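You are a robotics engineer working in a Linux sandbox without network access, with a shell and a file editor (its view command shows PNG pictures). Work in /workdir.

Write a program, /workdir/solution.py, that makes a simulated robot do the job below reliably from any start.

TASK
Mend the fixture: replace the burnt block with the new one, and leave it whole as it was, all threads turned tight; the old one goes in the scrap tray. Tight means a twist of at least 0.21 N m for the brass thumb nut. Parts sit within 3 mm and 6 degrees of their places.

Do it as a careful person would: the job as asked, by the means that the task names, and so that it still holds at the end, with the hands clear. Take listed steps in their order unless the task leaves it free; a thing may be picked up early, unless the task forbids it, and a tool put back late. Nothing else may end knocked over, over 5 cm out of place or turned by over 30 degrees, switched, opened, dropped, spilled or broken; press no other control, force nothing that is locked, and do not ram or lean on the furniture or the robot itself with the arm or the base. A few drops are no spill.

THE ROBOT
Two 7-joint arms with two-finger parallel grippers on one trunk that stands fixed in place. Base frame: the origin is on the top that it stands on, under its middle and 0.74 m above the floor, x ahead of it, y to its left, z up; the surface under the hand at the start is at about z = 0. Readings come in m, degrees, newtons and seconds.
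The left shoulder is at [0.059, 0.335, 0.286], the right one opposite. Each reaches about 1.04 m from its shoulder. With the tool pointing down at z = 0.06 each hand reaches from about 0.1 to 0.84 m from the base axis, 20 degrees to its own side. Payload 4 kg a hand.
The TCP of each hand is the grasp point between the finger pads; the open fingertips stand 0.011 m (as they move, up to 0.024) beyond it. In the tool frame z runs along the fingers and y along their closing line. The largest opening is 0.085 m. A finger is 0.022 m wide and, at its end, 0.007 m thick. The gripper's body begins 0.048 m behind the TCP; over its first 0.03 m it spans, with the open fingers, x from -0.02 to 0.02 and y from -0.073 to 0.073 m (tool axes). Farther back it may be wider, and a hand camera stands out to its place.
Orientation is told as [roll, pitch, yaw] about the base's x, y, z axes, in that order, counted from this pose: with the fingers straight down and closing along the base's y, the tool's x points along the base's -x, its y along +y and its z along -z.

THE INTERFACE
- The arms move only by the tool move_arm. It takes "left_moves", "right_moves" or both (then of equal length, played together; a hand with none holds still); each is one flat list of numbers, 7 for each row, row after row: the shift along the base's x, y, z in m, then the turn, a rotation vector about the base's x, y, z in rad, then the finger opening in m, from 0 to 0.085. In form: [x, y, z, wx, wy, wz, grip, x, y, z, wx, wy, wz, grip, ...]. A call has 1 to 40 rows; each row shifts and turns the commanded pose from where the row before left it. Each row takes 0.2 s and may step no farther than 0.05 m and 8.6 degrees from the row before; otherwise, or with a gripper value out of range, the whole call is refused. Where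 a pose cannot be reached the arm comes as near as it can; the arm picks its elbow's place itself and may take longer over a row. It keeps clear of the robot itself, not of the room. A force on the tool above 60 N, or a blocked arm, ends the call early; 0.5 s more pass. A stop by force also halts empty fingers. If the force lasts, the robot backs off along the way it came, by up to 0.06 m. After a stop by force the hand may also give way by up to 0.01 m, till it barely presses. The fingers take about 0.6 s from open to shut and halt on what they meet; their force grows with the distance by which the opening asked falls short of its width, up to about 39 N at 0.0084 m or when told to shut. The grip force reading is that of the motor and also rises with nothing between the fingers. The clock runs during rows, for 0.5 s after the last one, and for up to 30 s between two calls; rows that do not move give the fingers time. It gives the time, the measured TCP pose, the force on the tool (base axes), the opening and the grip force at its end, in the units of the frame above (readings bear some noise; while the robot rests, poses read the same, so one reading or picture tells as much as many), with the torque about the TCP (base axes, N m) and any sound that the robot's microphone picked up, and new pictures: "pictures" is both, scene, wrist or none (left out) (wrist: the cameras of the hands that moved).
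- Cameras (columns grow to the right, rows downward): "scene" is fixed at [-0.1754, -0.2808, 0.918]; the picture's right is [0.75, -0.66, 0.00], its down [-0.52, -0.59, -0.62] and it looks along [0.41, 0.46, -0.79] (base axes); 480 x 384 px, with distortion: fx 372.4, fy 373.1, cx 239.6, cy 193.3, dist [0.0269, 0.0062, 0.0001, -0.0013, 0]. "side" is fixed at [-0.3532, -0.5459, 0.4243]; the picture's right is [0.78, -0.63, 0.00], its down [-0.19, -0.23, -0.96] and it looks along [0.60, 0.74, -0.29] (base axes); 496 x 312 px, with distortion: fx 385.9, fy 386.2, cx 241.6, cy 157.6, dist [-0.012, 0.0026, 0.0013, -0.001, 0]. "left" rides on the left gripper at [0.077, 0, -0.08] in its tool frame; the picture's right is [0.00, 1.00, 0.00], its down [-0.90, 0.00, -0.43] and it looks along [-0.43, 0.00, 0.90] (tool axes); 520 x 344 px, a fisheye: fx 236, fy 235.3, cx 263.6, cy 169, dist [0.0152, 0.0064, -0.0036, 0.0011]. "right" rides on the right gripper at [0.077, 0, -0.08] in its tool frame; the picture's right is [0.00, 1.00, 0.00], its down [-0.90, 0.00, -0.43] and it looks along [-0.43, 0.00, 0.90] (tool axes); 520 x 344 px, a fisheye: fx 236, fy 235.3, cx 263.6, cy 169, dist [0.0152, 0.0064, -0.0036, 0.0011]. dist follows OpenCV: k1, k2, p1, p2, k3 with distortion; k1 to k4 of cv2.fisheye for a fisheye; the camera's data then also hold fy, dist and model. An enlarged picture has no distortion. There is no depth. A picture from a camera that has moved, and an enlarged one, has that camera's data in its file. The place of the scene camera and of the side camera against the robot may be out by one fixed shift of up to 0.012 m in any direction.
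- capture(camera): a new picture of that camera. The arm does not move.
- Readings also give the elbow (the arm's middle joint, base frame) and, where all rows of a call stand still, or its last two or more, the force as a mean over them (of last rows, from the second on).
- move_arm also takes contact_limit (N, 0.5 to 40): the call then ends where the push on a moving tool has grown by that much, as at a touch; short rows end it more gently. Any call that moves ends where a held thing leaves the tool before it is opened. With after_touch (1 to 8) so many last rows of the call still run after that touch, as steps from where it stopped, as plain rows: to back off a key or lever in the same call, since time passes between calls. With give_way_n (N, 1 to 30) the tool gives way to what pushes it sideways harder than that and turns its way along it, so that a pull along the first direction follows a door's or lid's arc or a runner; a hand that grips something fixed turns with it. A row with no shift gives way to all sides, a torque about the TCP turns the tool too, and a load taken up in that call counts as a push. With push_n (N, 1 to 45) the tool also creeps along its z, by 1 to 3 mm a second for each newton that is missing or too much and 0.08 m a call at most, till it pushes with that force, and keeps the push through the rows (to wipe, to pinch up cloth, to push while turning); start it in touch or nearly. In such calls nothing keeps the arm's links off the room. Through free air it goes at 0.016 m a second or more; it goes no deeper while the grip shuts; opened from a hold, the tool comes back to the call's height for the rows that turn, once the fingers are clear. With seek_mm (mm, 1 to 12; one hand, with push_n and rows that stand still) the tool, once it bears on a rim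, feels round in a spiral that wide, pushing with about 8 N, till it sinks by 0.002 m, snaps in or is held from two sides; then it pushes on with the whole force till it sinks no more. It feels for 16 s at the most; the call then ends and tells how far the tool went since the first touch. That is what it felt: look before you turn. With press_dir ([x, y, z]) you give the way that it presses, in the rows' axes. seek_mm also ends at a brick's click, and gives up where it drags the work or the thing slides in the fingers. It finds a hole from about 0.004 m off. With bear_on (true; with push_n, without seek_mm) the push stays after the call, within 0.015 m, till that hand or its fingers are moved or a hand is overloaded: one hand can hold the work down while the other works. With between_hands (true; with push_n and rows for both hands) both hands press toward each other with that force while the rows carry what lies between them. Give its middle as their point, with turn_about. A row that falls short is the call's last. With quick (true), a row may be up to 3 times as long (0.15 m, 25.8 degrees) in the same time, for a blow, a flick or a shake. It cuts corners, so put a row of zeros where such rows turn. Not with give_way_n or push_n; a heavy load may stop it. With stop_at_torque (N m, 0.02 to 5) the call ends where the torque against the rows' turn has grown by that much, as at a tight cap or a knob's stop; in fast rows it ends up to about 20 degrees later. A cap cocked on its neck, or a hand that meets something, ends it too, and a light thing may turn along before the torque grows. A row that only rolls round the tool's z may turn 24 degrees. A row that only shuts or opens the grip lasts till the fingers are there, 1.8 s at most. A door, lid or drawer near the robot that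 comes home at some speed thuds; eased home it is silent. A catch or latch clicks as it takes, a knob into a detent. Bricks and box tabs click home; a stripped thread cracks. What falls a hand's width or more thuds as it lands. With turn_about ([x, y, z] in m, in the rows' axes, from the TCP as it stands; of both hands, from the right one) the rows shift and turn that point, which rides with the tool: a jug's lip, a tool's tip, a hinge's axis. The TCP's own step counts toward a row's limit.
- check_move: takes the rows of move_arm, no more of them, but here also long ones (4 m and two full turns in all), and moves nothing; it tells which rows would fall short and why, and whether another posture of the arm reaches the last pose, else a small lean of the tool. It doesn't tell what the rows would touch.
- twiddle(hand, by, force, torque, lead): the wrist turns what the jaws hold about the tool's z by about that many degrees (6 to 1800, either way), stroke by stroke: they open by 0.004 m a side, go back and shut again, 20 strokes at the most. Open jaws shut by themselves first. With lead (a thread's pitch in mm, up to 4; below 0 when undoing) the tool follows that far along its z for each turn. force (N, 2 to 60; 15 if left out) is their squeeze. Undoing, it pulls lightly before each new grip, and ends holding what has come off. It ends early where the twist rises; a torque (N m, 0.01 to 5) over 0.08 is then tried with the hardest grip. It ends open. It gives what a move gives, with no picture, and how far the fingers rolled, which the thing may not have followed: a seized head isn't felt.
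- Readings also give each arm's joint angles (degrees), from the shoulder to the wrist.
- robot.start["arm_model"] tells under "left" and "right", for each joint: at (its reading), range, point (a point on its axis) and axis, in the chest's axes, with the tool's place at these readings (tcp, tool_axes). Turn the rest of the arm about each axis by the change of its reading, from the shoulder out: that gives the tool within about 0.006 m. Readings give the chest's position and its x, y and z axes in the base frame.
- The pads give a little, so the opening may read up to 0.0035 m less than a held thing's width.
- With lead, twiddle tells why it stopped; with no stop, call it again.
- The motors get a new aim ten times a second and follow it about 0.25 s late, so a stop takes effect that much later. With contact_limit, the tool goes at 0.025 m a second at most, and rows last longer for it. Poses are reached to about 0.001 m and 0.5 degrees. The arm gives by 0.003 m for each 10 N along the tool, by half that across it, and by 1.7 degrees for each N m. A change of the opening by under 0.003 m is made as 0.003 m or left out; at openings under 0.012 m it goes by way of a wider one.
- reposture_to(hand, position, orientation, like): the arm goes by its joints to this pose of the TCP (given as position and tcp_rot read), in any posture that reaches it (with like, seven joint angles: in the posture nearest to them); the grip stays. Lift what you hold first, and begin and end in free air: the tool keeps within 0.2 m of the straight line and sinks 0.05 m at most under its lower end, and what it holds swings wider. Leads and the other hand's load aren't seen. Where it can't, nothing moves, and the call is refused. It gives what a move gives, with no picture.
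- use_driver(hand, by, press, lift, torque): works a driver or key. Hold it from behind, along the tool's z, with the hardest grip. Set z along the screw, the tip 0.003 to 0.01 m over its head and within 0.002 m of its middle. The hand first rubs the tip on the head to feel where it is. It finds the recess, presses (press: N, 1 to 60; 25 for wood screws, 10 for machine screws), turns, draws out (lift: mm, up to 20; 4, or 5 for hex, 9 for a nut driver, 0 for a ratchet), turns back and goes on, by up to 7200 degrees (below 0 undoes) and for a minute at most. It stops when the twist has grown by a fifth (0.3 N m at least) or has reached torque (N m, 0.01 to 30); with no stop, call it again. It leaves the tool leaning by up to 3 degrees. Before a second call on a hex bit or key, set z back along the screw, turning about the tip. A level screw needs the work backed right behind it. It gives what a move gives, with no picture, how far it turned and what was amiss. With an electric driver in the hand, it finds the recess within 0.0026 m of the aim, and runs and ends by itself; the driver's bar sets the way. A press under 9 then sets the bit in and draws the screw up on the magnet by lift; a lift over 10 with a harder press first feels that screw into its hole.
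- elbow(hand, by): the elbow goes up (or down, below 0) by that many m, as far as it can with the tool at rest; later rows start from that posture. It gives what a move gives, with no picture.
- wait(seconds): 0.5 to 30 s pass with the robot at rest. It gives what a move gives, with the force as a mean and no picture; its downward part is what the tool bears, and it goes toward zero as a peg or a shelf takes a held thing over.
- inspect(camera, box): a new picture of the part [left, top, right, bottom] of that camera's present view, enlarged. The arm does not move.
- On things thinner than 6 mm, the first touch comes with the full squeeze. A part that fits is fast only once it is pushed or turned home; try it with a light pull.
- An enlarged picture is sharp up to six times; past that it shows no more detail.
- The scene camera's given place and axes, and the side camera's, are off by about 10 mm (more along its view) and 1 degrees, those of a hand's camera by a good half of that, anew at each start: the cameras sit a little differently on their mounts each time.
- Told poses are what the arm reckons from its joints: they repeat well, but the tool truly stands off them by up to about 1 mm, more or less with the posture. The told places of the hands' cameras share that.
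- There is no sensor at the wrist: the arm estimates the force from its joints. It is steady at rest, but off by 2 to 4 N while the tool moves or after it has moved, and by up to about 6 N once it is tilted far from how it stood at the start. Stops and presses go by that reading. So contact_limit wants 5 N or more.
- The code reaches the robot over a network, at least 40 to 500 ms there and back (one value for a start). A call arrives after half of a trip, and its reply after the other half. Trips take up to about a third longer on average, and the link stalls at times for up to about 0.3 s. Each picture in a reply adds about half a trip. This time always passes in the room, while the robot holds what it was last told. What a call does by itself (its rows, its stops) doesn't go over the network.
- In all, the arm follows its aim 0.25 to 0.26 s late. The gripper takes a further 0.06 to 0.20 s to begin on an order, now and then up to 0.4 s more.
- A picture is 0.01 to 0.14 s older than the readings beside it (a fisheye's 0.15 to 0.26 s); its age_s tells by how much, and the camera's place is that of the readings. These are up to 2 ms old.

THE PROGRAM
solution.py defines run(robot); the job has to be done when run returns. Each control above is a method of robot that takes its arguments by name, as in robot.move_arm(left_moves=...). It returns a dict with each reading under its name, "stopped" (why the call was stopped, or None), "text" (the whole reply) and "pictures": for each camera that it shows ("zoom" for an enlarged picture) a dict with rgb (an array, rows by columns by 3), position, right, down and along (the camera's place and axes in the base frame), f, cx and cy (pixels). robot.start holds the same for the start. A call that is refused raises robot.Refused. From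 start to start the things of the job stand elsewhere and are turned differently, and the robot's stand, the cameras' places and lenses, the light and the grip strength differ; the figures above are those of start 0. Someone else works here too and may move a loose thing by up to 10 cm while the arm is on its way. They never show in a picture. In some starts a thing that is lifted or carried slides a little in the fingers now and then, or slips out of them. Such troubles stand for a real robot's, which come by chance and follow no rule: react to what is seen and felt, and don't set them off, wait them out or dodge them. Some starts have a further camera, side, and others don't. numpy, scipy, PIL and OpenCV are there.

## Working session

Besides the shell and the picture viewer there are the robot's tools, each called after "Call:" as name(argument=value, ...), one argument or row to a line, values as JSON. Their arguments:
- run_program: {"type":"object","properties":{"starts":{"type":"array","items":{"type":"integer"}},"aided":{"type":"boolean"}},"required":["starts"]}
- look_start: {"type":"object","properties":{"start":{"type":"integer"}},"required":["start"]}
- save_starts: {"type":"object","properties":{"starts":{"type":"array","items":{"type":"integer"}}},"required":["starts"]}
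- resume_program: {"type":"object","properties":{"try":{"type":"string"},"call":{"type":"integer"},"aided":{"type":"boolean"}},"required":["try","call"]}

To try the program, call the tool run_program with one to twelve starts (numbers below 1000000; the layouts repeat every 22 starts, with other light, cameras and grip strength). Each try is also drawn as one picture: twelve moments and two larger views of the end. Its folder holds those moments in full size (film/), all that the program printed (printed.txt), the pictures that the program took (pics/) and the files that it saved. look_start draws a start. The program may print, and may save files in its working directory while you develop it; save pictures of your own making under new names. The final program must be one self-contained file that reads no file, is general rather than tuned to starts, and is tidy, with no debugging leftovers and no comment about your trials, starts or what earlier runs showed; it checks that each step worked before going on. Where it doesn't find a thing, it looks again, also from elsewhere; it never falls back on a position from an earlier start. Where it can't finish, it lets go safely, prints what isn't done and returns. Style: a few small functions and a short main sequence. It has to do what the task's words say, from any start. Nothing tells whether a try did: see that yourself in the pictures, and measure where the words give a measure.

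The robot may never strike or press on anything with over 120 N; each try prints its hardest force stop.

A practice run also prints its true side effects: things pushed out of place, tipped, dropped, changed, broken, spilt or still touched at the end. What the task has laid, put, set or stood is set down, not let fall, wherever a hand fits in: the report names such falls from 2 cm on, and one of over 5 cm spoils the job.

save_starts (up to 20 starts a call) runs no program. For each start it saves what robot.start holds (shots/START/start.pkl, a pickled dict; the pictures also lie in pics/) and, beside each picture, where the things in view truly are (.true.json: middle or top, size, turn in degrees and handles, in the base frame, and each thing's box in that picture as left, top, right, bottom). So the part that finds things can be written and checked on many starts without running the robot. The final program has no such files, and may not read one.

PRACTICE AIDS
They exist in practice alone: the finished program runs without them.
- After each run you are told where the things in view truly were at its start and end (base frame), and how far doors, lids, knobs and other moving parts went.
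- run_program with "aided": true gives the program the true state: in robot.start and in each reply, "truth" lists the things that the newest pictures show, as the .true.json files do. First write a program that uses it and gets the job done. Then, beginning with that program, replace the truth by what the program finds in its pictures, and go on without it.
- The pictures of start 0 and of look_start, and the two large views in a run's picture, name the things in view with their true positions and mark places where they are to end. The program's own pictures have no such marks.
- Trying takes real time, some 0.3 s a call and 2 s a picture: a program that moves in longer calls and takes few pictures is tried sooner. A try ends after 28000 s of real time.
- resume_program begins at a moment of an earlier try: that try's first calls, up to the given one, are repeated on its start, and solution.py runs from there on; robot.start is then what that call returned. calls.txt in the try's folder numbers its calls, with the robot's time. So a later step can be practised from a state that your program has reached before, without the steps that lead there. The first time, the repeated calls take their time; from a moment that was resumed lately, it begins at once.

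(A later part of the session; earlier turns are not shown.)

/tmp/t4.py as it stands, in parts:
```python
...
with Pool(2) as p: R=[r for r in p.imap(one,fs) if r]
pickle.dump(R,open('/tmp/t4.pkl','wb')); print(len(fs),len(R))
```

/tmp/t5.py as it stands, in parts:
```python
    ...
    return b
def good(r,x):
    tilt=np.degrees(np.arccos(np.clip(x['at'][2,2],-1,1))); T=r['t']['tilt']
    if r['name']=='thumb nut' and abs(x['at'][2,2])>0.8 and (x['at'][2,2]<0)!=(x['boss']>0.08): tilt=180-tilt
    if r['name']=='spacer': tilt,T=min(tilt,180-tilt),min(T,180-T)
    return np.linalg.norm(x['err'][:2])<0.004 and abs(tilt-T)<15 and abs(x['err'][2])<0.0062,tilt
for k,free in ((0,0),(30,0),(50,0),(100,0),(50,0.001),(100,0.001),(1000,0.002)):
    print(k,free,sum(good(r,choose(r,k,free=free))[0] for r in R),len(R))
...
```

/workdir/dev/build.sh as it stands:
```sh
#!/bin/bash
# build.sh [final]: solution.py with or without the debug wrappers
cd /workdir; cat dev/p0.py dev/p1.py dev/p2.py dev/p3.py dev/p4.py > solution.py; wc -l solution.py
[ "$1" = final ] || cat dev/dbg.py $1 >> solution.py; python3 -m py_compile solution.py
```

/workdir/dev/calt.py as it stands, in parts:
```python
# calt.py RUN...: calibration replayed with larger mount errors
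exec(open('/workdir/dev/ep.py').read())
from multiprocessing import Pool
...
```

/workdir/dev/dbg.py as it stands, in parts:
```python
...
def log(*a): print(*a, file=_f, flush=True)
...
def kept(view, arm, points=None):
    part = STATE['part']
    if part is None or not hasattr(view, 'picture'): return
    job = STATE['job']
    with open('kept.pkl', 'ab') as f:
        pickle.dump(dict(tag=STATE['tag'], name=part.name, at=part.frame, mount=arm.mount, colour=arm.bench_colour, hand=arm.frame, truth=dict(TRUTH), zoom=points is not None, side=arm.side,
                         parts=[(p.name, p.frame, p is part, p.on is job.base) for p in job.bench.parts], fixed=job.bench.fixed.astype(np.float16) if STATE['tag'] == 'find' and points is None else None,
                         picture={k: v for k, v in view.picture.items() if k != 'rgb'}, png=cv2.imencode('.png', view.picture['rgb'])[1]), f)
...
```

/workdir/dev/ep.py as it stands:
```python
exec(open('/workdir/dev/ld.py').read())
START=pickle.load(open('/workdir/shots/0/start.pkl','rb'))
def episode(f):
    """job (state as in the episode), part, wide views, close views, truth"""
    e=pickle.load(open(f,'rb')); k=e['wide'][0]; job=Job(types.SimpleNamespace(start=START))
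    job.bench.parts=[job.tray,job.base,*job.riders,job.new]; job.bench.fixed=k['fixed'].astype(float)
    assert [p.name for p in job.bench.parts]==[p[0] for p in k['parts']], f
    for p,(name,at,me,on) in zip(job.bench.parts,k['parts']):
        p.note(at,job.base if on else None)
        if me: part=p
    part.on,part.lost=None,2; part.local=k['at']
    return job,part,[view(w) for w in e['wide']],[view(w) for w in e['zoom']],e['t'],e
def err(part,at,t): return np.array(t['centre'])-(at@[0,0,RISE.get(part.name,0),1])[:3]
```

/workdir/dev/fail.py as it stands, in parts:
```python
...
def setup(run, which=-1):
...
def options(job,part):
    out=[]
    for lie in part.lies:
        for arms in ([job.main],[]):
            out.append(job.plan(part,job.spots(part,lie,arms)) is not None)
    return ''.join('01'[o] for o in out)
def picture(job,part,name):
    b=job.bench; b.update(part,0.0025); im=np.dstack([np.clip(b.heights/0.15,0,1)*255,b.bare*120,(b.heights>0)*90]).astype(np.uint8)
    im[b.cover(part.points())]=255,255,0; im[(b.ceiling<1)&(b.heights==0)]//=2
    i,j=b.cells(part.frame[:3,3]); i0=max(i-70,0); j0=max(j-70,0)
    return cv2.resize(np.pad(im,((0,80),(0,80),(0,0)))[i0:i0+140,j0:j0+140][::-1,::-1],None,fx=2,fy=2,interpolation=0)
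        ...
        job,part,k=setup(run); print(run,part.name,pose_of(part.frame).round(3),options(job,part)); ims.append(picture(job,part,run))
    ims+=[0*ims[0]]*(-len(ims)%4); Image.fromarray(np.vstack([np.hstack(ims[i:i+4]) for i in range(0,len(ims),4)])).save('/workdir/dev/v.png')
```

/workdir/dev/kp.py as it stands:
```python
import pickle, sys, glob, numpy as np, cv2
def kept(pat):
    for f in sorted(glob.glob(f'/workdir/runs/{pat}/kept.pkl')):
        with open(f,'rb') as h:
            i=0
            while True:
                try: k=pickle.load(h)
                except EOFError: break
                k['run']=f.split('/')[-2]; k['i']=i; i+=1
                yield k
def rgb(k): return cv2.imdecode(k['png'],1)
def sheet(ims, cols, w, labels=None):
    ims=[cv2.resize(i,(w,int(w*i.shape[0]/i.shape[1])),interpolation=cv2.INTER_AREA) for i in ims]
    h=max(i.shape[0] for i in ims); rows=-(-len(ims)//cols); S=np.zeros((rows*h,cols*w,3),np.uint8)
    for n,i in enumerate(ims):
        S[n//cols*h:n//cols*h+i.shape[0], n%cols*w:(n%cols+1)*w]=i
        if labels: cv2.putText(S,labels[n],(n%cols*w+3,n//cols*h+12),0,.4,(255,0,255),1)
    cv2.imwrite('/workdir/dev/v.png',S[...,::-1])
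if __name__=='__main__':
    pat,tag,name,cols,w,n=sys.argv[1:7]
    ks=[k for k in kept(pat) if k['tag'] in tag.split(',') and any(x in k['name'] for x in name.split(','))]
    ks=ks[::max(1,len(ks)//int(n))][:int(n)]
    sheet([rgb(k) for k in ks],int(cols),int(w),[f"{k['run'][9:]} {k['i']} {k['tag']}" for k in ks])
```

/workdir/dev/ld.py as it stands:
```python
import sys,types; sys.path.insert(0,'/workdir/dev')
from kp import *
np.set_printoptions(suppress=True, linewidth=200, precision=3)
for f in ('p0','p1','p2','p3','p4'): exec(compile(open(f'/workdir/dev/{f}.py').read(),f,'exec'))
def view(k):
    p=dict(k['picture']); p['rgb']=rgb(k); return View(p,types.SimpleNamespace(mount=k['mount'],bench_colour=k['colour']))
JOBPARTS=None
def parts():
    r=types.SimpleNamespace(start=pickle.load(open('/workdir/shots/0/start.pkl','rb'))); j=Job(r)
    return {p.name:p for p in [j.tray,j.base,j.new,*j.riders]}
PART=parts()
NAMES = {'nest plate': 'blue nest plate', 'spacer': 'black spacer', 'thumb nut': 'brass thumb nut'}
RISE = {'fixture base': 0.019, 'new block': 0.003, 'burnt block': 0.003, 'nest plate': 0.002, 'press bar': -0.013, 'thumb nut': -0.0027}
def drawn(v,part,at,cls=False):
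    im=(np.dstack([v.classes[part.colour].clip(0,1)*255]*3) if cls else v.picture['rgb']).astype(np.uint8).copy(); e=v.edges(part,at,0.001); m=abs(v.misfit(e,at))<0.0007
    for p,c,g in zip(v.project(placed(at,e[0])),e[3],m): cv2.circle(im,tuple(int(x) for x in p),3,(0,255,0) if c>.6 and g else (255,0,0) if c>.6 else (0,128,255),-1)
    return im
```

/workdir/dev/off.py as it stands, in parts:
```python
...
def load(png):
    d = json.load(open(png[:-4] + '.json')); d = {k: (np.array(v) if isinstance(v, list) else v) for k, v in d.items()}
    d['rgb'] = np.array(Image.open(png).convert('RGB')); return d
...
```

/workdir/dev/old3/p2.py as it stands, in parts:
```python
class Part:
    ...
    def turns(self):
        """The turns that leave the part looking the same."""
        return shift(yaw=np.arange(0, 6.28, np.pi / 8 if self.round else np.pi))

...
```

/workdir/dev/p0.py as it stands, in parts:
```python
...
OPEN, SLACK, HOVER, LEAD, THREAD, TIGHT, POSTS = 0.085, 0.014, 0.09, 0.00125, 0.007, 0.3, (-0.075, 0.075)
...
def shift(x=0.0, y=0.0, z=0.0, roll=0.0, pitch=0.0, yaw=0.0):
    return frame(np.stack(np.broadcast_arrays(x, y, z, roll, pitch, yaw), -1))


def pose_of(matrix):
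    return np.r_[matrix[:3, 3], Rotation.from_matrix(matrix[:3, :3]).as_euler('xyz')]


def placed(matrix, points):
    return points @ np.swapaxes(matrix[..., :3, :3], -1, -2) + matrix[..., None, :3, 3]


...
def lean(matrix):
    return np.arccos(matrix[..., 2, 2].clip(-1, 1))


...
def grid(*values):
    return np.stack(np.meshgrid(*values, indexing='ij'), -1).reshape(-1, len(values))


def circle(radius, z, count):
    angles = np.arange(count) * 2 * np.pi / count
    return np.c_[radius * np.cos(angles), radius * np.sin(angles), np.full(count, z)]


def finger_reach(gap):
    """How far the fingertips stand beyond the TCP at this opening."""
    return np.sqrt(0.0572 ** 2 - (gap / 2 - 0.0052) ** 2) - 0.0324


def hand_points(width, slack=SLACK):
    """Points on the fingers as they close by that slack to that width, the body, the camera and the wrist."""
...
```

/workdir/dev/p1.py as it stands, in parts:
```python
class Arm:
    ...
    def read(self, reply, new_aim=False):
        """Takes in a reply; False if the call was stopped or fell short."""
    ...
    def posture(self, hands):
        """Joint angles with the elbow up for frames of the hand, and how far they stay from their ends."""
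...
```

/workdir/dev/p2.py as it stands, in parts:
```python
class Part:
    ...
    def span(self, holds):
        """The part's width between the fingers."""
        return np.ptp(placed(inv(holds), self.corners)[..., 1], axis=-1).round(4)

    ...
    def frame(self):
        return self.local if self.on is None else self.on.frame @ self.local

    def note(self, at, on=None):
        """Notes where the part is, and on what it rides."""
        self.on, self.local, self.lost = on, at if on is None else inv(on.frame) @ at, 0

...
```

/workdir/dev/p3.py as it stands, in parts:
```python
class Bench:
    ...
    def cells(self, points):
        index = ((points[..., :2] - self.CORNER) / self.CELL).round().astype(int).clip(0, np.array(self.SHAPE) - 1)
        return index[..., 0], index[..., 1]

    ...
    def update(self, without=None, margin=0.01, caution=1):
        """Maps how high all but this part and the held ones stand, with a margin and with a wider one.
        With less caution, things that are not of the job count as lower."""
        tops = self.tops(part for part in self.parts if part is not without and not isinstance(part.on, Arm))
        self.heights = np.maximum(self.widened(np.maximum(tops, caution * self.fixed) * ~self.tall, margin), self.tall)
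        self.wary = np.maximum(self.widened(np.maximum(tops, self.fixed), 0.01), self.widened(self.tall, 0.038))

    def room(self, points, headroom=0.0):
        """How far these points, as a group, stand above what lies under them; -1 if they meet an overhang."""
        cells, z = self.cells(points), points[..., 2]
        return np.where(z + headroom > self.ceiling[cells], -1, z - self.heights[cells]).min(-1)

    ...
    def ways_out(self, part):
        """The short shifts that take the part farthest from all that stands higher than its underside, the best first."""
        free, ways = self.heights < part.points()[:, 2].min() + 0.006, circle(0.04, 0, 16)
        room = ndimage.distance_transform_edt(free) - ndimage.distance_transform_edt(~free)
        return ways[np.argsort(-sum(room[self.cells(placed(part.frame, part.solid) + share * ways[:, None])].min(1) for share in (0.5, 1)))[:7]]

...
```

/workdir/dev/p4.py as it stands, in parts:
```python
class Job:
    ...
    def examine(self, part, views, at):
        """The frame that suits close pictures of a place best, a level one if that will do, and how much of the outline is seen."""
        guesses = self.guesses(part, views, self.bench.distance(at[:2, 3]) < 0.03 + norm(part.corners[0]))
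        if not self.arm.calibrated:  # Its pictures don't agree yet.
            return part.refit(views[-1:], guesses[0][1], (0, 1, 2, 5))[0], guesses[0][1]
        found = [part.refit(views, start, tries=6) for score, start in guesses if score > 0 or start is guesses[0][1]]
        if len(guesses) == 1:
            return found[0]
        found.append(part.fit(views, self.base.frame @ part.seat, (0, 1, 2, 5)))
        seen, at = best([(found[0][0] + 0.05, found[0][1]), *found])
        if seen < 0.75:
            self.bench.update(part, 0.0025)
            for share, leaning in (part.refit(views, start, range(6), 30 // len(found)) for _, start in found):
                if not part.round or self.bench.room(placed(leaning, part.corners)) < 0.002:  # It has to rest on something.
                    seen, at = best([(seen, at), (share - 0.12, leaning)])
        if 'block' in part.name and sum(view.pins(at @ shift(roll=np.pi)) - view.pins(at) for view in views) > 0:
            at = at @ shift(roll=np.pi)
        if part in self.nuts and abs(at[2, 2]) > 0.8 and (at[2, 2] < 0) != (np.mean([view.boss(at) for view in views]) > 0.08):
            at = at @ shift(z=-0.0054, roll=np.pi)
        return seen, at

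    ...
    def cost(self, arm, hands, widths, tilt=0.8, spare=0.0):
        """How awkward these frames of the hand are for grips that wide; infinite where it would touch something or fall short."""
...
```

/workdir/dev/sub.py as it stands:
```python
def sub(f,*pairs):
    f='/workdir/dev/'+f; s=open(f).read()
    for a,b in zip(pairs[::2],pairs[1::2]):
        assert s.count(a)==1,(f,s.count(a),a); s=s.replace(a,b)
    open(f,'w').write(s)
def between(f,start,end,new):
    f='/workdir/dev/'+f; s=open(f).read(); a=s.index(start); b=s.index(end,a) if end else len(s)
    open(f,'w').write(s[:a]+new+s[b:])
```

```bash
cd /workdir; cat > /tmp/t7.py <<'E'
exec(open('/workdir/dev/ld.py').read())
import re
for d in sorted(glob.glob('/workdir/runs/033*')):
    k=next(k for k in kept(d.split('/')[-1]) if 'fixture base' in k['truth']); t=k['truth']['fixture base'][0]; B=shift(*t['centre'][:2],yaw=np.radians(t['yaw']))
    bar=placed(B,grid(np.linspace(-.09,.09,91),np.linspace(-.018,.018,19),[.125])); 
    n=[n for n in k['truth']['brass thumb nut']]; posts=[placed(B@shift(x),circle(.004,.141,16)) for x in POSTS]
    L=open(d+'/log.txt').read().split('\n'); last=None; free=[]
    for i,l in enumerate(L):
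        m=re.match(r'   [lr] \d+ \S+ \[(.*?)\] \[(.*?)\] F \[(.*?)\]',l)
        if not m: continue
        p=np.array(m[1].split(),float)/1000; H=frame(np.r_[p,np.radians(np.array(m[2].split(),float))])
        if p[2]>0.075: continue
        P=placed(inv(H),np.vstack([bar,*posts]))
        if 'the hand met' in L[i+1]:
            Q=P[(P[:,2]>.080)]; 
            if len(Q):
                q=Q[norm(Q[:,:2],axis=1).argmin()]; print(d[-3:],'met',(q*1000).round(),round(norm(q[:2])*1000))
        elif abs(float(m[3].split()[2]))<4:
            Q=P[P[:,2]>.087]
            if len(Q): q=Q[norm(Q[:,:2],axis=1).argmin()]; free.append((round(norm(q[:2])*1000),tuple((q*1000).round().astype(int).tolist())))
    print(d[-3:],'free',sorted(set(free))[:3])
E
python3 /tmp/t7.py
```

```text
130 met [ 52. -10.  83.] 53
130 met [52. -8. 83.] 53
130 met [54. -6. 84.] 55
130 free [(58, (36, 45, 175)), (58, (36, 46, 175)), (63, (43, 45, 166))]
131 free [(188, (178, -63, 99)), (188, (178, -62, 87)), (188, (178, -62, 88))]
132 free [(52, (52, -2, 105)), (52, (52, -1, 102)), (52, (52, 0, 105))]
133 met [ 48.  42. 108.] 64
133 met [ 37.  63. 105.] 73
133 met [ 48.  34. 109.] 59
133 free [(51, (51, -1, 112)), (51, (51, -1, 113)), (51, (51, 0, 112))]
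137 free [(63, (63, 4, 100)), (66, (62, 22, 93)), (67, (63, 22, 92))]
138 met [ 49.  36. 108.] 61
138 met [44.  4. 81.] 44
138 free [(54, (52, 12, 87)), (55, (51, 22, 87)), (55, (53, 12, 87))]
139 met [44. -3. 81.] 44
139 met [44. -6. 81.] 45
139 met [45. -1. 81.] 45
139 free [(68, (68, -6, 87)), (69, (69, -7, 87)), (70, (-56, -42, 87))]
140 free [(61, (58, 16, 98)), (61, (59, 16, 98)), (61, (59, 17, 98))]
142 met [-93. -23.  92.] 96
142 free [(53, (53, 5, 116)), (54, (53, 5, 116)), (54, (54, 4, 115))]
144 met [44.  4. 81.] 44
144 met [47.  1. 82.] 47
144 met [45. 20. 81.] 49
144 met [46.  5. 81.] 46
144 met [59. 13. 84.] 60
144 met [58. -6. 84.] 59
144 met [55. 25. 83.] 60
144 free [(46, (41, -20, 99)), (46, (42, -19, 99)), (46, (42, -19, 100))]
146 free [(54, (54, -1, 89)), (55, (53, -14, 90)), (55, (55, -1, 91))]
149 free [(52, (26, -45, 127)), (53, (27, -46, 127)), (54, (26, -47, 127))]
```

```bash
cd /workdir; cat > /tmp/t1.py <<'E'
import sys; sys.argv=sys.argv[:1]
exec(open('/workdir/dev/fail.py').read().split("if __name__")[0])
def candrag(job,part):
    self=job; self.bench.update(part, 0.0025, job.caution)
    along, pitch, yaw = grid([0, 0.6, -0.6, 0.9, -0.9], [0, 0.26, -0.26, 0.52, -0.52], np.arange(0, 6.28, 0.13)).T
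    points = placed(part.frame, along[:, None] * [(np.ptp(part.corners[:, 0]) - part.width) / 2, 0, 0])
    hands = shift(*points.T, pitch=pitch, yaw=yaw) @ shift(z=finger_reach(0))
    for way in self.bench.ways_out(part):
        costs = [self.cost(arm, hands, 0) + self.cost(arm, shift(*way) @ hands, 0) for arm in self.arms] + lean(hands) + 2 * abs(along)
        if costs.min() < np.inf: return 'D'
    return '-'
def one(s):
    job,part,k=setup(f'033_start{s}'); b=job.bench; C=b.ceiling.copy(); out=[s,pose_of(part.frame).round(2)]
    if s in (144,): part.note(shift(*part.frame[:2,3])@part.lies[0])
    for job.caution,front in ((.5,.38),(.25,.38),(.5,.43)):
        b.ceiling=np.where((C==0.28)&(b.places[...,0]<front),9,C)
        out.append(f'{job.caution}/{front}:'+options(job,part)+candrag(job,part))
    return out
with Pool(2) as p:
    for o in p.imap(one,(137,139,140,142,144,146)): print(*o,flush=True)
E
time python3 /tmp/t1.py
```

```text
137 [ 0.33  0.1   0.01 -0.03 -1.57  0.  ] 0.5/0.38:00000000- 0.25/0.38:00000000- 0.5/0.43:00000000-
139 [0.38 0.12 0.01 0.   0.   0.26] 0.5/0.38:00000000- 0.25/0.38:11111100D 0.5/0.43:11000000-
140 [ 0.31 -0.03  0.01  0.    0.   -0.03] 0.5/0.38:00000000- 0.25/0.38:11000000D 0.5/0.43:00000000-
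142 [ 0.31 -0.16  0.01  3.14  0.   -0.79] 0.5/0.38:00000000- 0.25/0.38:00000000- 0.5/0.43:00000000-
144 [0.28 0.18 0.01 0.   0.   0.09] 0.5/0.38:00000000- 0.25/0.38:11000000- 0.5/0.43:00000000-
146 [ 0.35  0.04  0.02 -1.88 -1.48 -2.03] 0.5/0.38:00000000D 0.25/0.38:00000000D 0.5/0.43:00000000D
real	1m14.764s
user	2m24.313s
sys	0m2.076s
```

```bash
cd /workdir; cat > /tmp/t8.py <<'E'
import sys; sys.argv=sys.argv[:1]
exec(open('/workdir/dev/fail.py').read().split("if __name__")[0])
job,part,k=setup('033_start142'); b=job.bench
print([(p.name,p.frame[:3,3].round(3)) for p in b.parts if 'nut' in p.name or 'base' in p.name])
for caution in (.5,.25,0):
  b.update(part,0.0025,caution)
  for arm in job.arms:
    H=part.frame@part.turns[:,None]@part.holds; ok=lean(H)<0.8; W=part.span(part.holds)
    ease=np.minimum(arm.posture(H)[1],arm.posture(shift(z=HOVER)@H)[1]); room=b.room(placed(H,hand_points(0.028)),0.15)
    print(caution,arm.side,ok.sum(),(ok&(ease>0)).sum(),(ok&(room>0)).sum(),np.sort(room[ok&(ease>0)])[-3:].round(4))
i=np.argmax(np.where(ok&(ease>0),room,-9)); h=H.reshape(-1,4,4)[i]; P=placed(h,hand_points(0.028)); j=np.argmin(P[:,2]-b.heights[b.cells(P)]); print(pose_of(h).round(3),hand_points(.028)[j],P[j],b.heights[b.cells(P)][j])
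Image.fromarray(picture(job,part,'')).save('/workdir/dev/v.png')
E
python3 /tmp/t8.py
```

```text
[('fixture base', array([ 0.202, -0.085,  0.052])), ('thumb nut', array([ 0.31 , -0.163,  0.005])), ('thumb nut', array([ 0.18 , -0.014,  0.136]))]
0.5 left 4032 2912 0 [-0.033 -0.028 -0.028]
0.5 right 4032 2550 0 [-0.039 -0.037 -0.037]
0.25 left 4032 2912 0 [-0.007 -0.005 -0.005]
0.25 right 4032 2550 0 [-0.007 -0.005 -0.005]
0 left 4032 2912 88 [0.007 0.007 0.007]
0 right 4032 2550 88 [0.007 0.007 0.007]
[ 0.31  -0.163  0.031  0.     0.    -2.752] [-0.011 -0.021 -0.024] [ 0.312 -0.139  0.007] 0.0
```

```bash
cd /workdir; python3 dev/mkeps.py '033*'; sed -i "s#^fs=.*#fs=sorted(glob.glob('/tmp/eps/033*nut.pkl'))#; s#/tmp/t4.pkl#/tmp/t4b.pkl#" /tmp/t4.py; timeout 570 python3 /tmp/t4.py
```

```text
99
99 98
```

```bash
cd /workdir; cat > /tmp/t9.py <<'E'
exec(open('/workdir/dev/ep.py').read())
R=pickle.load(open('/tmp/t4.pkl','rb'))+pickle.load(open('/tmp/t4b.pkl','rb'))
for r in R:
    if r['lean']:
        job,part,wide,close,t,e=episode(r['f']); job.bench.update(part,0,0)
        for x in r['lean']: x['room0']=float(job.bench.room(placed(x['at'],part.corners)))
src=open('/tmp/t5.py').read(); exec(src[src.index('def good'):src.index('for k,free')])
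def choose(r,key,thr):
    L=r['level']; b=max([dict(L[0],seen=L[0]['seen']+0.05)]+L,key=lambda x:x['seen'])
    return max([b]+[dict(x,seen=x['seen']-0.12,leaning=1) for x in r['lean'] if x[key]<thr],key=lambda x:x['seen'])
for key in ('room','room0'):
    for thr in (0.001,0.0015,0.002,0.003): print(key,thr,sum(good(r,choose(r,key,thr))[0] for r in R),len(R))
for r in R:
    x=choose(r,'room0',0.002); g,t=good(r,x)
    if not g: print(r['f'][9:-4],np.array(r['t']['centre'])*1000,r['t']['tilt'],'got',round(t),(x['err']*1000).round(1),round(x['seen'],2),round(x.get('room0',0)*1000,1),x.get('leaning',''),round(x['boss'],3),[round(float(l['seen']),2) for l in r['level']])
E
python3 /tmp/t9.py
```

```text
room 0.001 254 264
room 0.0015 255 264
room 0.002 255 264
room 0.003 253 264
room0 0.001 255 264
room0 0.0015 256 264
room0 0.002 256 264
room0 0.003 254 264
026_35_146_spacer [252. -19.   9.] 90 got 0 [ 3.8 -7.  -6. ] 0.18 0  0.093 [0.13, 0.17, 0.11, 0.0]
033_130_123_nut [213.  -1.   8.] 0 got 152 [ 0.8  2.1 -5.2] 0.68 -39.4 1 0.159 [0.63, 0.47, 0.45, 0.36, 0.01, 0.0]
033_132_012_nut [339. 169.   8.] 180 got 0 [1.7 1.2 0. ] 0.76 0  0.073 [0.71, 0.23, 0.34, 0.71, 0.0]
033_133_042_nut [341.   7.   8.] 180 got 0 [-1.6 -0.1  0. ] 0.9 0  0.074 [0.79, 0.24, 0.43, 0.9, 0.0]
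033_137_022_nut [317.   1.   8.] 180 got 180 [3.2 4.8 0. ] 0.36 0  0.193 [0.26, 0.28, 0.21, 0.36, 0.04, 0.0]
033_144_100_nut [283. 180.   8.] 0 got 165 [ 1.  -0.8 -4.2] 0.67 -40.6 1 0.081 [0.58, 0.33, 0.4, 0.35, 0.03, 0.0]
033_146_006_nut [363. 122.  11.] 44 got 180 [1.7 0.4 3. ] 0.81 0  0.154 [0.76, 0.46, 0.5, 0.46, 0.0]
033_146_012_nut [363. 122.  11.] 44 got 180 [1.7 0.3 3. ] 0.8 0  0.148 [0.75, 0.39, 0.32, 0.46, 0.0]
```

```bash
cd /workdir; sed -i "s/if x\[key\]<thr\]/if -0.006<x[key]<thr]/; s/for key in ('room','room0')/for key in ('room0',)/" /tmp/t9.py; python3 /tmp/t9.py | cut -c1-120
```

```text
room0 0.001 257 264
room0 0.0015 258 264
room0 0.002 258 264
room0 0.003 256 264
026_35_146_spacer [252. -19.   9.] 90 got 0 [ 3.8 -7.  -6. ] 0.18 0  0.093 [0.13, 0.17, 0.11, 0.0]
033_132_012_nut [339. 169.   8.] 180 got 0 [1.7 1.2 0. ] 0.76 0  0.073 [0.71, 0.23, 0.34, 0.71, 0.0]
033_133_042_nut [341.   7.   8.] 180 got 0 [-1.6 -0.1  0. ] 0.9 0  0.074 [0.79, 0.24, 0.43, 0.9, 0.0]
033_137_022_nut [317.   1.   8.] 180 got 180 [3.2 4.8 0. ] 0.36 0  0.193 [0.26, 0.28, 0.21, 0.36, 0.04, 0.0]
033_146_006_nut [363. 122.  11.] 44 got 180 [1.7 0.4 3. ] 0.81 0  0.154 [0.76, 0.46, 0.5, 0.46, 0.0]
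033_146_012_nut [363. 122.  11.] 44 got 180 [1.7 0.3 3. ] 0.8 0  0.148 [0.75, 0.39, 0.32, 0.46, 0.0]
```

```bash
cd /workdir; cat > /tmp/t10.py <<'E'
import pickle,numpy as np
R=pickle.load(open('/tmp/t4.pkl','rb'))+pickle.load(open('/tmp/t4b.pkl','rb')); up,dn=[],[]
for r in R:
    if r['name']!='thumb nut': continue
    L=r['level']; x=max([dict(L[0],seen=L[0]['seen']+0.05)]+L,key=lambda x:x['seen'])
    if abs(x['at'][2,2])>.8 and np.linalg.norm(x['err'][:2])<.004:
        d=max([l['seen'] for l in L if l['at'][2,2]<-.8]+[0])-max(l['seen'] for l in L if l['at'][2,2]>.8)
        (up if r['t']['tilt']<10 else dn if r['t']['tilt']>170 else []).append((round(float(x['boss']),3),round(float(d),2)))
print(len(up),sorted(up)[-14:]); print(len(dn),sorted(dn)[:14]); print(sorted(d for b,d in up)[-8:],sorted(d for b,d in dn)[:16])
E
python3 /tmp/t10.py
```

```text
117 [(0.024, -0.34), (0.024, -0.27), (0.025, -0.37), (0.025, -0.36), (0.025, -0.35), (0.027, -0.24), (0.028, -0.42), (0.028, -0.26), (0.029, -0.23), (0.03, -0.41), (0.031, -0.56), (0.032, -0.42), (0.037, -0.42), (0.043, -0.27)]
49 [(0.073, -0.0), (0.074, 0.12), (0.094, 0.32), (0.104, -0.11), (0.104, 0.07), (0.115, -0.11), (0.119, -0.2), (0.127, -0.33), (0.132, -0.09), (0.135, -0.18), (0.14, -0.19), (0.141, 0.07), (0.142, -0.12), (0.144, -0.21)]
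[-0.24, -0.24, -0.23, -0.23, -0.22, -0.22, -0.19, -0.14] [-0.73, -0.69, -0.62, -0.56, -0.33, -0.32, -0.29, -0.29, -0.26, -0.26, -0.25, -0.25, -0.24, -0.22, -0.21, -0.2]
```

```bash
cd /workdir/dev; python3 - <<'E'
import sys; sys.path.insert(0,'/workdir/dev')
from sub import *
sub('p4.py',
'''            self.bench.update(part, 0.0025)
            for share''','''            self.bench.update(part, 0, 0)
            for share''',
'''self.bench.room(placed(leaning, part.corners)) < 0.002:  # It has to rest on something.''','''-0.006 < self.bench.room(placed(leaning, part.corners)) < 0.002:  # It neither floats nor sinks in.''',
'> 0.08):\n            at = at @ shift(z=-0.0054','> 0.058):\n            at = at @ shift(z=-0.0054')
E
cd ..; dev/build.sh final; mkdir -p dev/old11; cp dev/p?.py dev/old11/
python3 dev/mock.py 032_start132 032_start134 | cut -c1-200
```

```text
1037 solution.py
132 llrrrrrrrrrrrrrr [15, 15, 15, 15, 15] ['4/2', '14/3', '4/6', [275, 275]] [] rc 38 5 main ri t 1285.0000000000014 troubles 0 [] cpu 37
134 lllllllllllllll [30] ['6/1', '6/2', '5/-3', [275, 275]] [] rc 14 3 main le t 1057.0000000000023 troubles 0 [] cpu 35
```

Call:
run_program(
  starts=[200,201,202,203,204,205,206,207,208,209,210,211],
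)

```text
start 200: the program ran to its end; ended at 1591 s after 552 calls; force stops 0; side effects: none; picture: runs/034_start200/film.png
truly, at the start (base frame, m): fixture base middle [0.151, 0.572, 0.071], turned -79.0 degrees; new block middle [0.293, 0.425, 0.015], turned 60.0 degrees; blue nest plate middle [0.151, 0.572, 0.083], turned -79.0 degrees; black spacer middle [0.137, 0.645, 0.1], turned -79.0 degrees; black spacer middle [0.166, 0.498, 0.1], turned -79.0 degrees; press bar middle [0.151, 0.572, 0.112], turned -79.0 degrees; brass thumb nut middle [0.137, 0.645, 0.133], turned -79.0 degrees; brass thumb nut middle [0.166, 0.498, 0.133], turned -79.0 degrees; burnt block middle [0.151, 0.572, 0.067], turned -79.0 degrees; scrap tray top [0.095, 0.174, 0.004], turned 96.0 degrees; bottom right small parts cabinet drawer middle [0.565, 0.154, 0.339], slid to 0.0 (shut 0.0, open 0.125); third right small parts cabinet drawer middle [0.565, 0.154, 0.412], slid to 0.0 (shut 0.0, open 0.125); second right small parts cabinet drawer middle [0.565, 0.154, 0.485], slid to 0.0 (shut 0.0, open 0.125); bottom third small parts cabinet drawer middle [0.565, 0.251, 0.339], slid to 0.0 (shut 0.0, open 0.125); third third small parts cabinet drawer middle [0.565, 0.251, 0.412], slid to 0.0 (shut 0.0, open 0.125); top right small parts cabinet drawer middle [0.565, 0.154, 0.558], slid to 0.0 (shut 0.0, open 0.125)
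truly, at the end (base frame, m): fixture base middle [0.151, 0.571, 0.071], turned -79.0 degrees; new block middle [0.151, 0.571, 0.067], turned 101.0 degrees; blue nest plate middle [0.151, 0.572, 0.083], turned -79.0 degrees; black spacer middle [0.137, 0.645, 0.1], turned -76.0 degrees; black spacer middle [0.165, 0.498, 0.1], turned -51.0 degrees; press bar middle [0.151, 0.572, 0.112], turned -79.0 degrees; brass thumb nut middle [0.137, 0.645, 0.133], turned 149.0 degrees; brass thumb nut middle [0.165, 0.498, 0.133], turned 176.0 degrees; burnt block middle [0.095, 0.174, 0.019], turned 126.0 degrees; scrap tray top [0.095, 0.174, 0.004], turned 96.0 degrees; top second small parts cabinet drawer middle [0.565, 0.348, 0.558], slid to 0.0 (shut 0.0, open 0.125); top third small parts cabinet drawer middle [0.565, 0.251, 0.558], slid to 0.0 (shut 0.0, open 0.125); top left small parts cabinet drawer middle [0.565, 0.445, 0.558], slid to 0.0 (shut 0.0, open 0.125); second second small parts cabinet drawer middle [0.565, 0.348, 0.485], slid to 0.0 (shut 0.0, open 0.125); second third small parts cabinet drawer middle [0.565, 0.251, 0.485], slid to 0.0 (shut 0.0, open 0.125); top right small parts cabinet drawer middle [0.565, 0.154, 0.558], slid to 0.0 (shut 0.0, open 0.125)
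truly, parts that move: bottom right small parts cabinet drawer slides from 0 (shut) to 125 (open) mm: 0 at the start, 0 to 0 on the way, 0 at the end; third right small parts cabinet drawer slides from 0 (shut) to 125 (open) mm: 0 at the start, 0 to 0 on the way, 0 at the end; second right small parts cabinet drawer slides from 0 (shut) to 125 (open) mm: 0 at the start, 0 to 0 on the way, 0 at the end; bottom third small parts cabinet drawer slides from 0 (shut) to 125 (open) mm: 0 at the start, 0 to 0 on the way, 0 at the end; third third small parts cabinet drawer slides from 0 (shut) to 125 (open) mm: 0 at the start, 0 to 0 on the way, 0 at the end; top right small parts cabinet drawer slides from 0 (shut) to 125 (open) mm: 0 at the start, 0 to 0 on the way, 0 at the end; second second small parts cabinet drawer slides from 0 (shut) to 125 (open) mm: 0 at the start, 0 to 0 on the way, 0 at the end; third second small parts cabinet drawer slides from 0 (shut) to 125 (open) mm: 0 at the start, 0 to 0 on the way, 0 at the end

start 201: the program ran to its end; ended at 1492 s after 584 calls; force stops 0; side effects: none; picture: runs/034_start201/film.png
truly, at the start (base frame, m): fixture base middle [0.186, 0.592, 0.071], turned -98.0 degrees; new block middle [0.068, 0.136, 0.015], turned -179.0 degrees; blue nest plate middle [0.186, 0.592, 0.083], turned -98.0 degrees; black spacer middle [0.197, 0.667, 0.1], turned -98.0 degrees; black spacer middle [0.175, 0.518, 0.1], turned -98.0 degrees; press bar middle [0.186, 0.592, 0.112], turned -98.0 degrees; brass thumb nut middle [0.197, 0.667, 0.133], turned -98.0 degrees; brass thumb nut middle [0.175, 0.518, 0.133], turned -98.0 degrees; burnt block middle [0.186, 0.592, 0.067], turned -98.0 degrees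; scrap tray top [0.235, 0.19, 0.004], turned -90.0 degrees; bottom right small parts cabinet drawer middle [0.565, 0.155, 0.339], slid to 0.0 (shut 0.0, open 0.125); bottom third small parts cabinet drawer middle [0.565, 0.252, 0.339], slid to 0.0 (shut 0.0, open 0.125); second right small parts cabinet drawer middle [0.565, 0.155, 0.485], slid to 0.0 (shut 0.0, open 0.125); third third small parts cabinet drawer middle [0.565, 0.252, 0.412], slid to 0.0 (shut 0.0, open 0.125); second third small parts cabinet drawer middle [0.565, 0.252, 0.485], slid to 0.0 (shut 0.0, open 0.125); scrap tray middle [0.235, 0.19, 0.015], turned -90.0 degrees
truly, at the end (base frame, m): fixture base middle [0.186, 0.592, 0.071], turned -98.0 degrees; new block middle [0.186, 0.593, 0.067], turned -98.0 degrees; blue nest plate middle [0.185, 0.593, 0.083], turned -98.0 degrees; black spacer middle [0.196, 0.667, 0.1], turned -98.0 degrees; black spacer middle [0.174, 0.518, 0.1], turned -98.0 degrees; press bar middle [0.185, 0.593, 0.112], turned -98.0 degrees; brass thumb nut middle [0.197, 0.667, 0.133], turned 157.0 degrees; brass thumb nut middle [0.175, 0.518, 0.133], turned 134.0 degrees; burnt block middle [0.234, 0.16, 0.019], turned -180.0 degrees; scrap tray top [0.235, 0.19, 0.004], turned -90.0 degrees; top second small parts cabinet drawer middle [0.565, 0.349, 0.558], slid to 0.0 (shut 0.0, open 0.125); top third small parts cabinet drawer middle [0.565, 0.252, 0.558], slid to 0.0 (shut 0.0, open 0.125); top left small parts cabinet drawer middle [0.565, 0.446, 0.558], slid to 0.0 (shut 0.0, open 0.125); second second small parts cabinet drawer middle [0.565, 0.349, 0.485], slid to 0.0 (shut 0.0, open 0.125); second third small parts cabinet drawer middle [0.565, 0.252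, 0.485], slid to 0.0 (shut 0.0, open 0.125); top right small parts cabinet drawer middle [0.565, 0.155, 0.558], slid to 0.0 (shut 0.0, open 0.125)
truly, parts that move: bottom right small parts cabinet drawer slides from 0 (shut) to 125 (open) mm: 0 at the start, 0 to 0 on the way, 0 at the end; bottom third small parts cabinet drawer slides from 0 (shut) to 125 (open) mm: 0 at the start, 0 to 0 on the way, 0 at the end; second right small parts cabinet drawer slides from 0 (shut) to 125 (open) mm: 0 at the start, 0 to 0 on the way, 0 at the end; third third small parts cabinet drawer slides from 0 (shut) to 125 (open) mm: 0 at the start, 0 to 0 on the way, 0 at the end; second third small parts cabinet drawer slides from 0 (shut) to 125 (open) mm: 0 at the start, 0 to 0 on the way, 0 at the end; second second small parts cabinet drawer slides from 0 (shut) to 125 (open) mm: 0 at the start, 0 to 0 on the way, 0 at the end; third second small parts cabinet drawer slides from 0 (shut) to 125 (open) mm: 0 at the start, 0 to 0 on the way, 0 at the end; top second small parts cabinet drawer slides from 0 (shut) to 125 (open) mm: 0 at the start, 0 to 0 on the way, 0 at the end

start 202: the program ran to its end; ended at 1600 s after 605 calls; force stops 0; side effects: none; picture: runs/034_start202/film.png
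truly, at the start (base frame, m): fixture base middle [0.201, 0.577, 0.071], turned -125.0 degrees; new block middle [0.038, 0.203, 0.015], turned 77.0 degrees; blue nest plate middle [0.201, 0.577, 0.083], turned -125.0 degrees; black spacer middle [0.244, 0.638, 0.1], turned -125.0 degrees; black spacer middle [0.158, 0.516, 0.1], turned -125.0 degrees; press bar middle [0.201, 0.577, 0.112], turned -125.0 degrees; brass thumb nut middle [0.244, 0.638, 0.133], turned -125.0 degrees; brass thumb nut middle [0.158, 0.516, 0.133], turned -125.0 degrees; burnt block middle [0.201, 0.577, 0.067], turned -125.0 degrees; scrap tray top [0.224, 0.304, 0.004], turned -86.0 degrees; bottom right small parts cabinet drawer middle [0.565, 0.154, 0.339], slid to 0.0 (shut 0.0, open 0.125); third right small parts cabinet drawer middle [0.565, 0.154, 0.412], slid to 0.0 (shut 0.0, open 0.125); second right small parts cabinet drawer middle [0.565, 0.154, 0.485], slid to 0.0 (shut 0.0, open 0.125); bottom third small parts cabinet drawer middle [0.565, 0.251, 0.339], slid to 0.0 (shut 0.0, open 0.125); third third small parts cabinet drawer middle [0.565, 0.251, 0.412], slid to 0.0 (shut 0.0, open 0.125); top right small parts cabinet drawer middle [0.565, 0.154, 0.558], slid to 0.0 (shut 0.0, open 0.125)
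truly, at the end (base frame, m): fixture base middle [0.201, 0.577, 0.071], turned -125.0 degrees; new block middle [0.201, 0.577, 0.067], turned -125.0 degrees; blue nest plate middle [0.202, 0.577, 0.083], turned -125.0 degrees; black spacer middle [0.245, 0.639, 0.1], turned -124.0 degrees; black spacer middle [0.158, 0.515, 0.1], turned -125.0 degrees; press bar middle [0.202, 0.577, 0.112], turned -125.0 degrees; brass thumb nut middle [0.244, 0.638, 0.133], turned 165.0 degrees; brass thumb nut middle [0.158, 0.516, 0.133], turned 130.0 degrees; burnt block middle [0.225, 0.289, 0.019], turned 124.0 degrees; scrap tray top [0.224, 0.304, 0.004], turned -86.0 degrees; top second small parts cabinet drawer middle [0.565, 0.348, 0.558], slid to 0.0 (shut 0.0, open 0.125); top third small parts cabinet drawer middle [0.565, 0.251, 0.558], slid to 0.0 (shut 0.0, open 0.125); top left small parts cabinet drawer middle [0.565, 0.445, 0.558], slid to 0.0 (shut 0.0, open 0.125); second second small parts cabinet drawer middle [0.565, 0.348, 0.485], slid to 0.0 (shut 0.0, open 0.125); second third small parts cabinet drawer middle [0.565, 0.251, 0.485], slid to 0.0 (shut 0.0, open 0.125); top right small parts cabinet drawer middle [0.565, 0.154, 0.558], slid to 0.0 (shut 0.0, open 0.125)
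truly, parts that move: bottom right small parts cabinet drawer slides from 0 (shut) to 125 (open) mm: 0 at the start, 0 to 0 on the way, 0 at the end; third right small parts cabinet drawer slides from 0 (shut) to 125 (open) mm: 0 at the start, 0 to 0 on the way, 0 at the end; second right small parts cabinet drawer slides from 0 (shut) to 125 (open) mm: 0 at the start, 0 to 0 on the way, 0 at the end; bottom third small parts cabinet drawer slides from 0 (shut) to 125 (open) mm: 0 at the start, 0 to 0 on the way, 0 at the end; third third small parts cabinet drawer slides from 0 (shut) to 125 (open) mm: 0 at the start, 0 to 0 on the way, 0 at the end; top right small parts cabinet drawer slides from 0 (shut) to 125 (open) mm: 0 at the start, 0 to 0 on the way, 0 at the end; second second small parts cabinet drawer slides from 0 (shut) to 125 (open) mm: 0 at the start, 0 to 0 on the way, 0 at the end; third second small parts cabinet drawer slides from 0 (shut) to 125 (open) mm: 0 at the start, 0 to 0 on the way, 0 at the end

start 203: the program ran to its end; ended at 1684 s after 721 calls; force stops 0; side effects: none; picture: runs/034_start203/film.png
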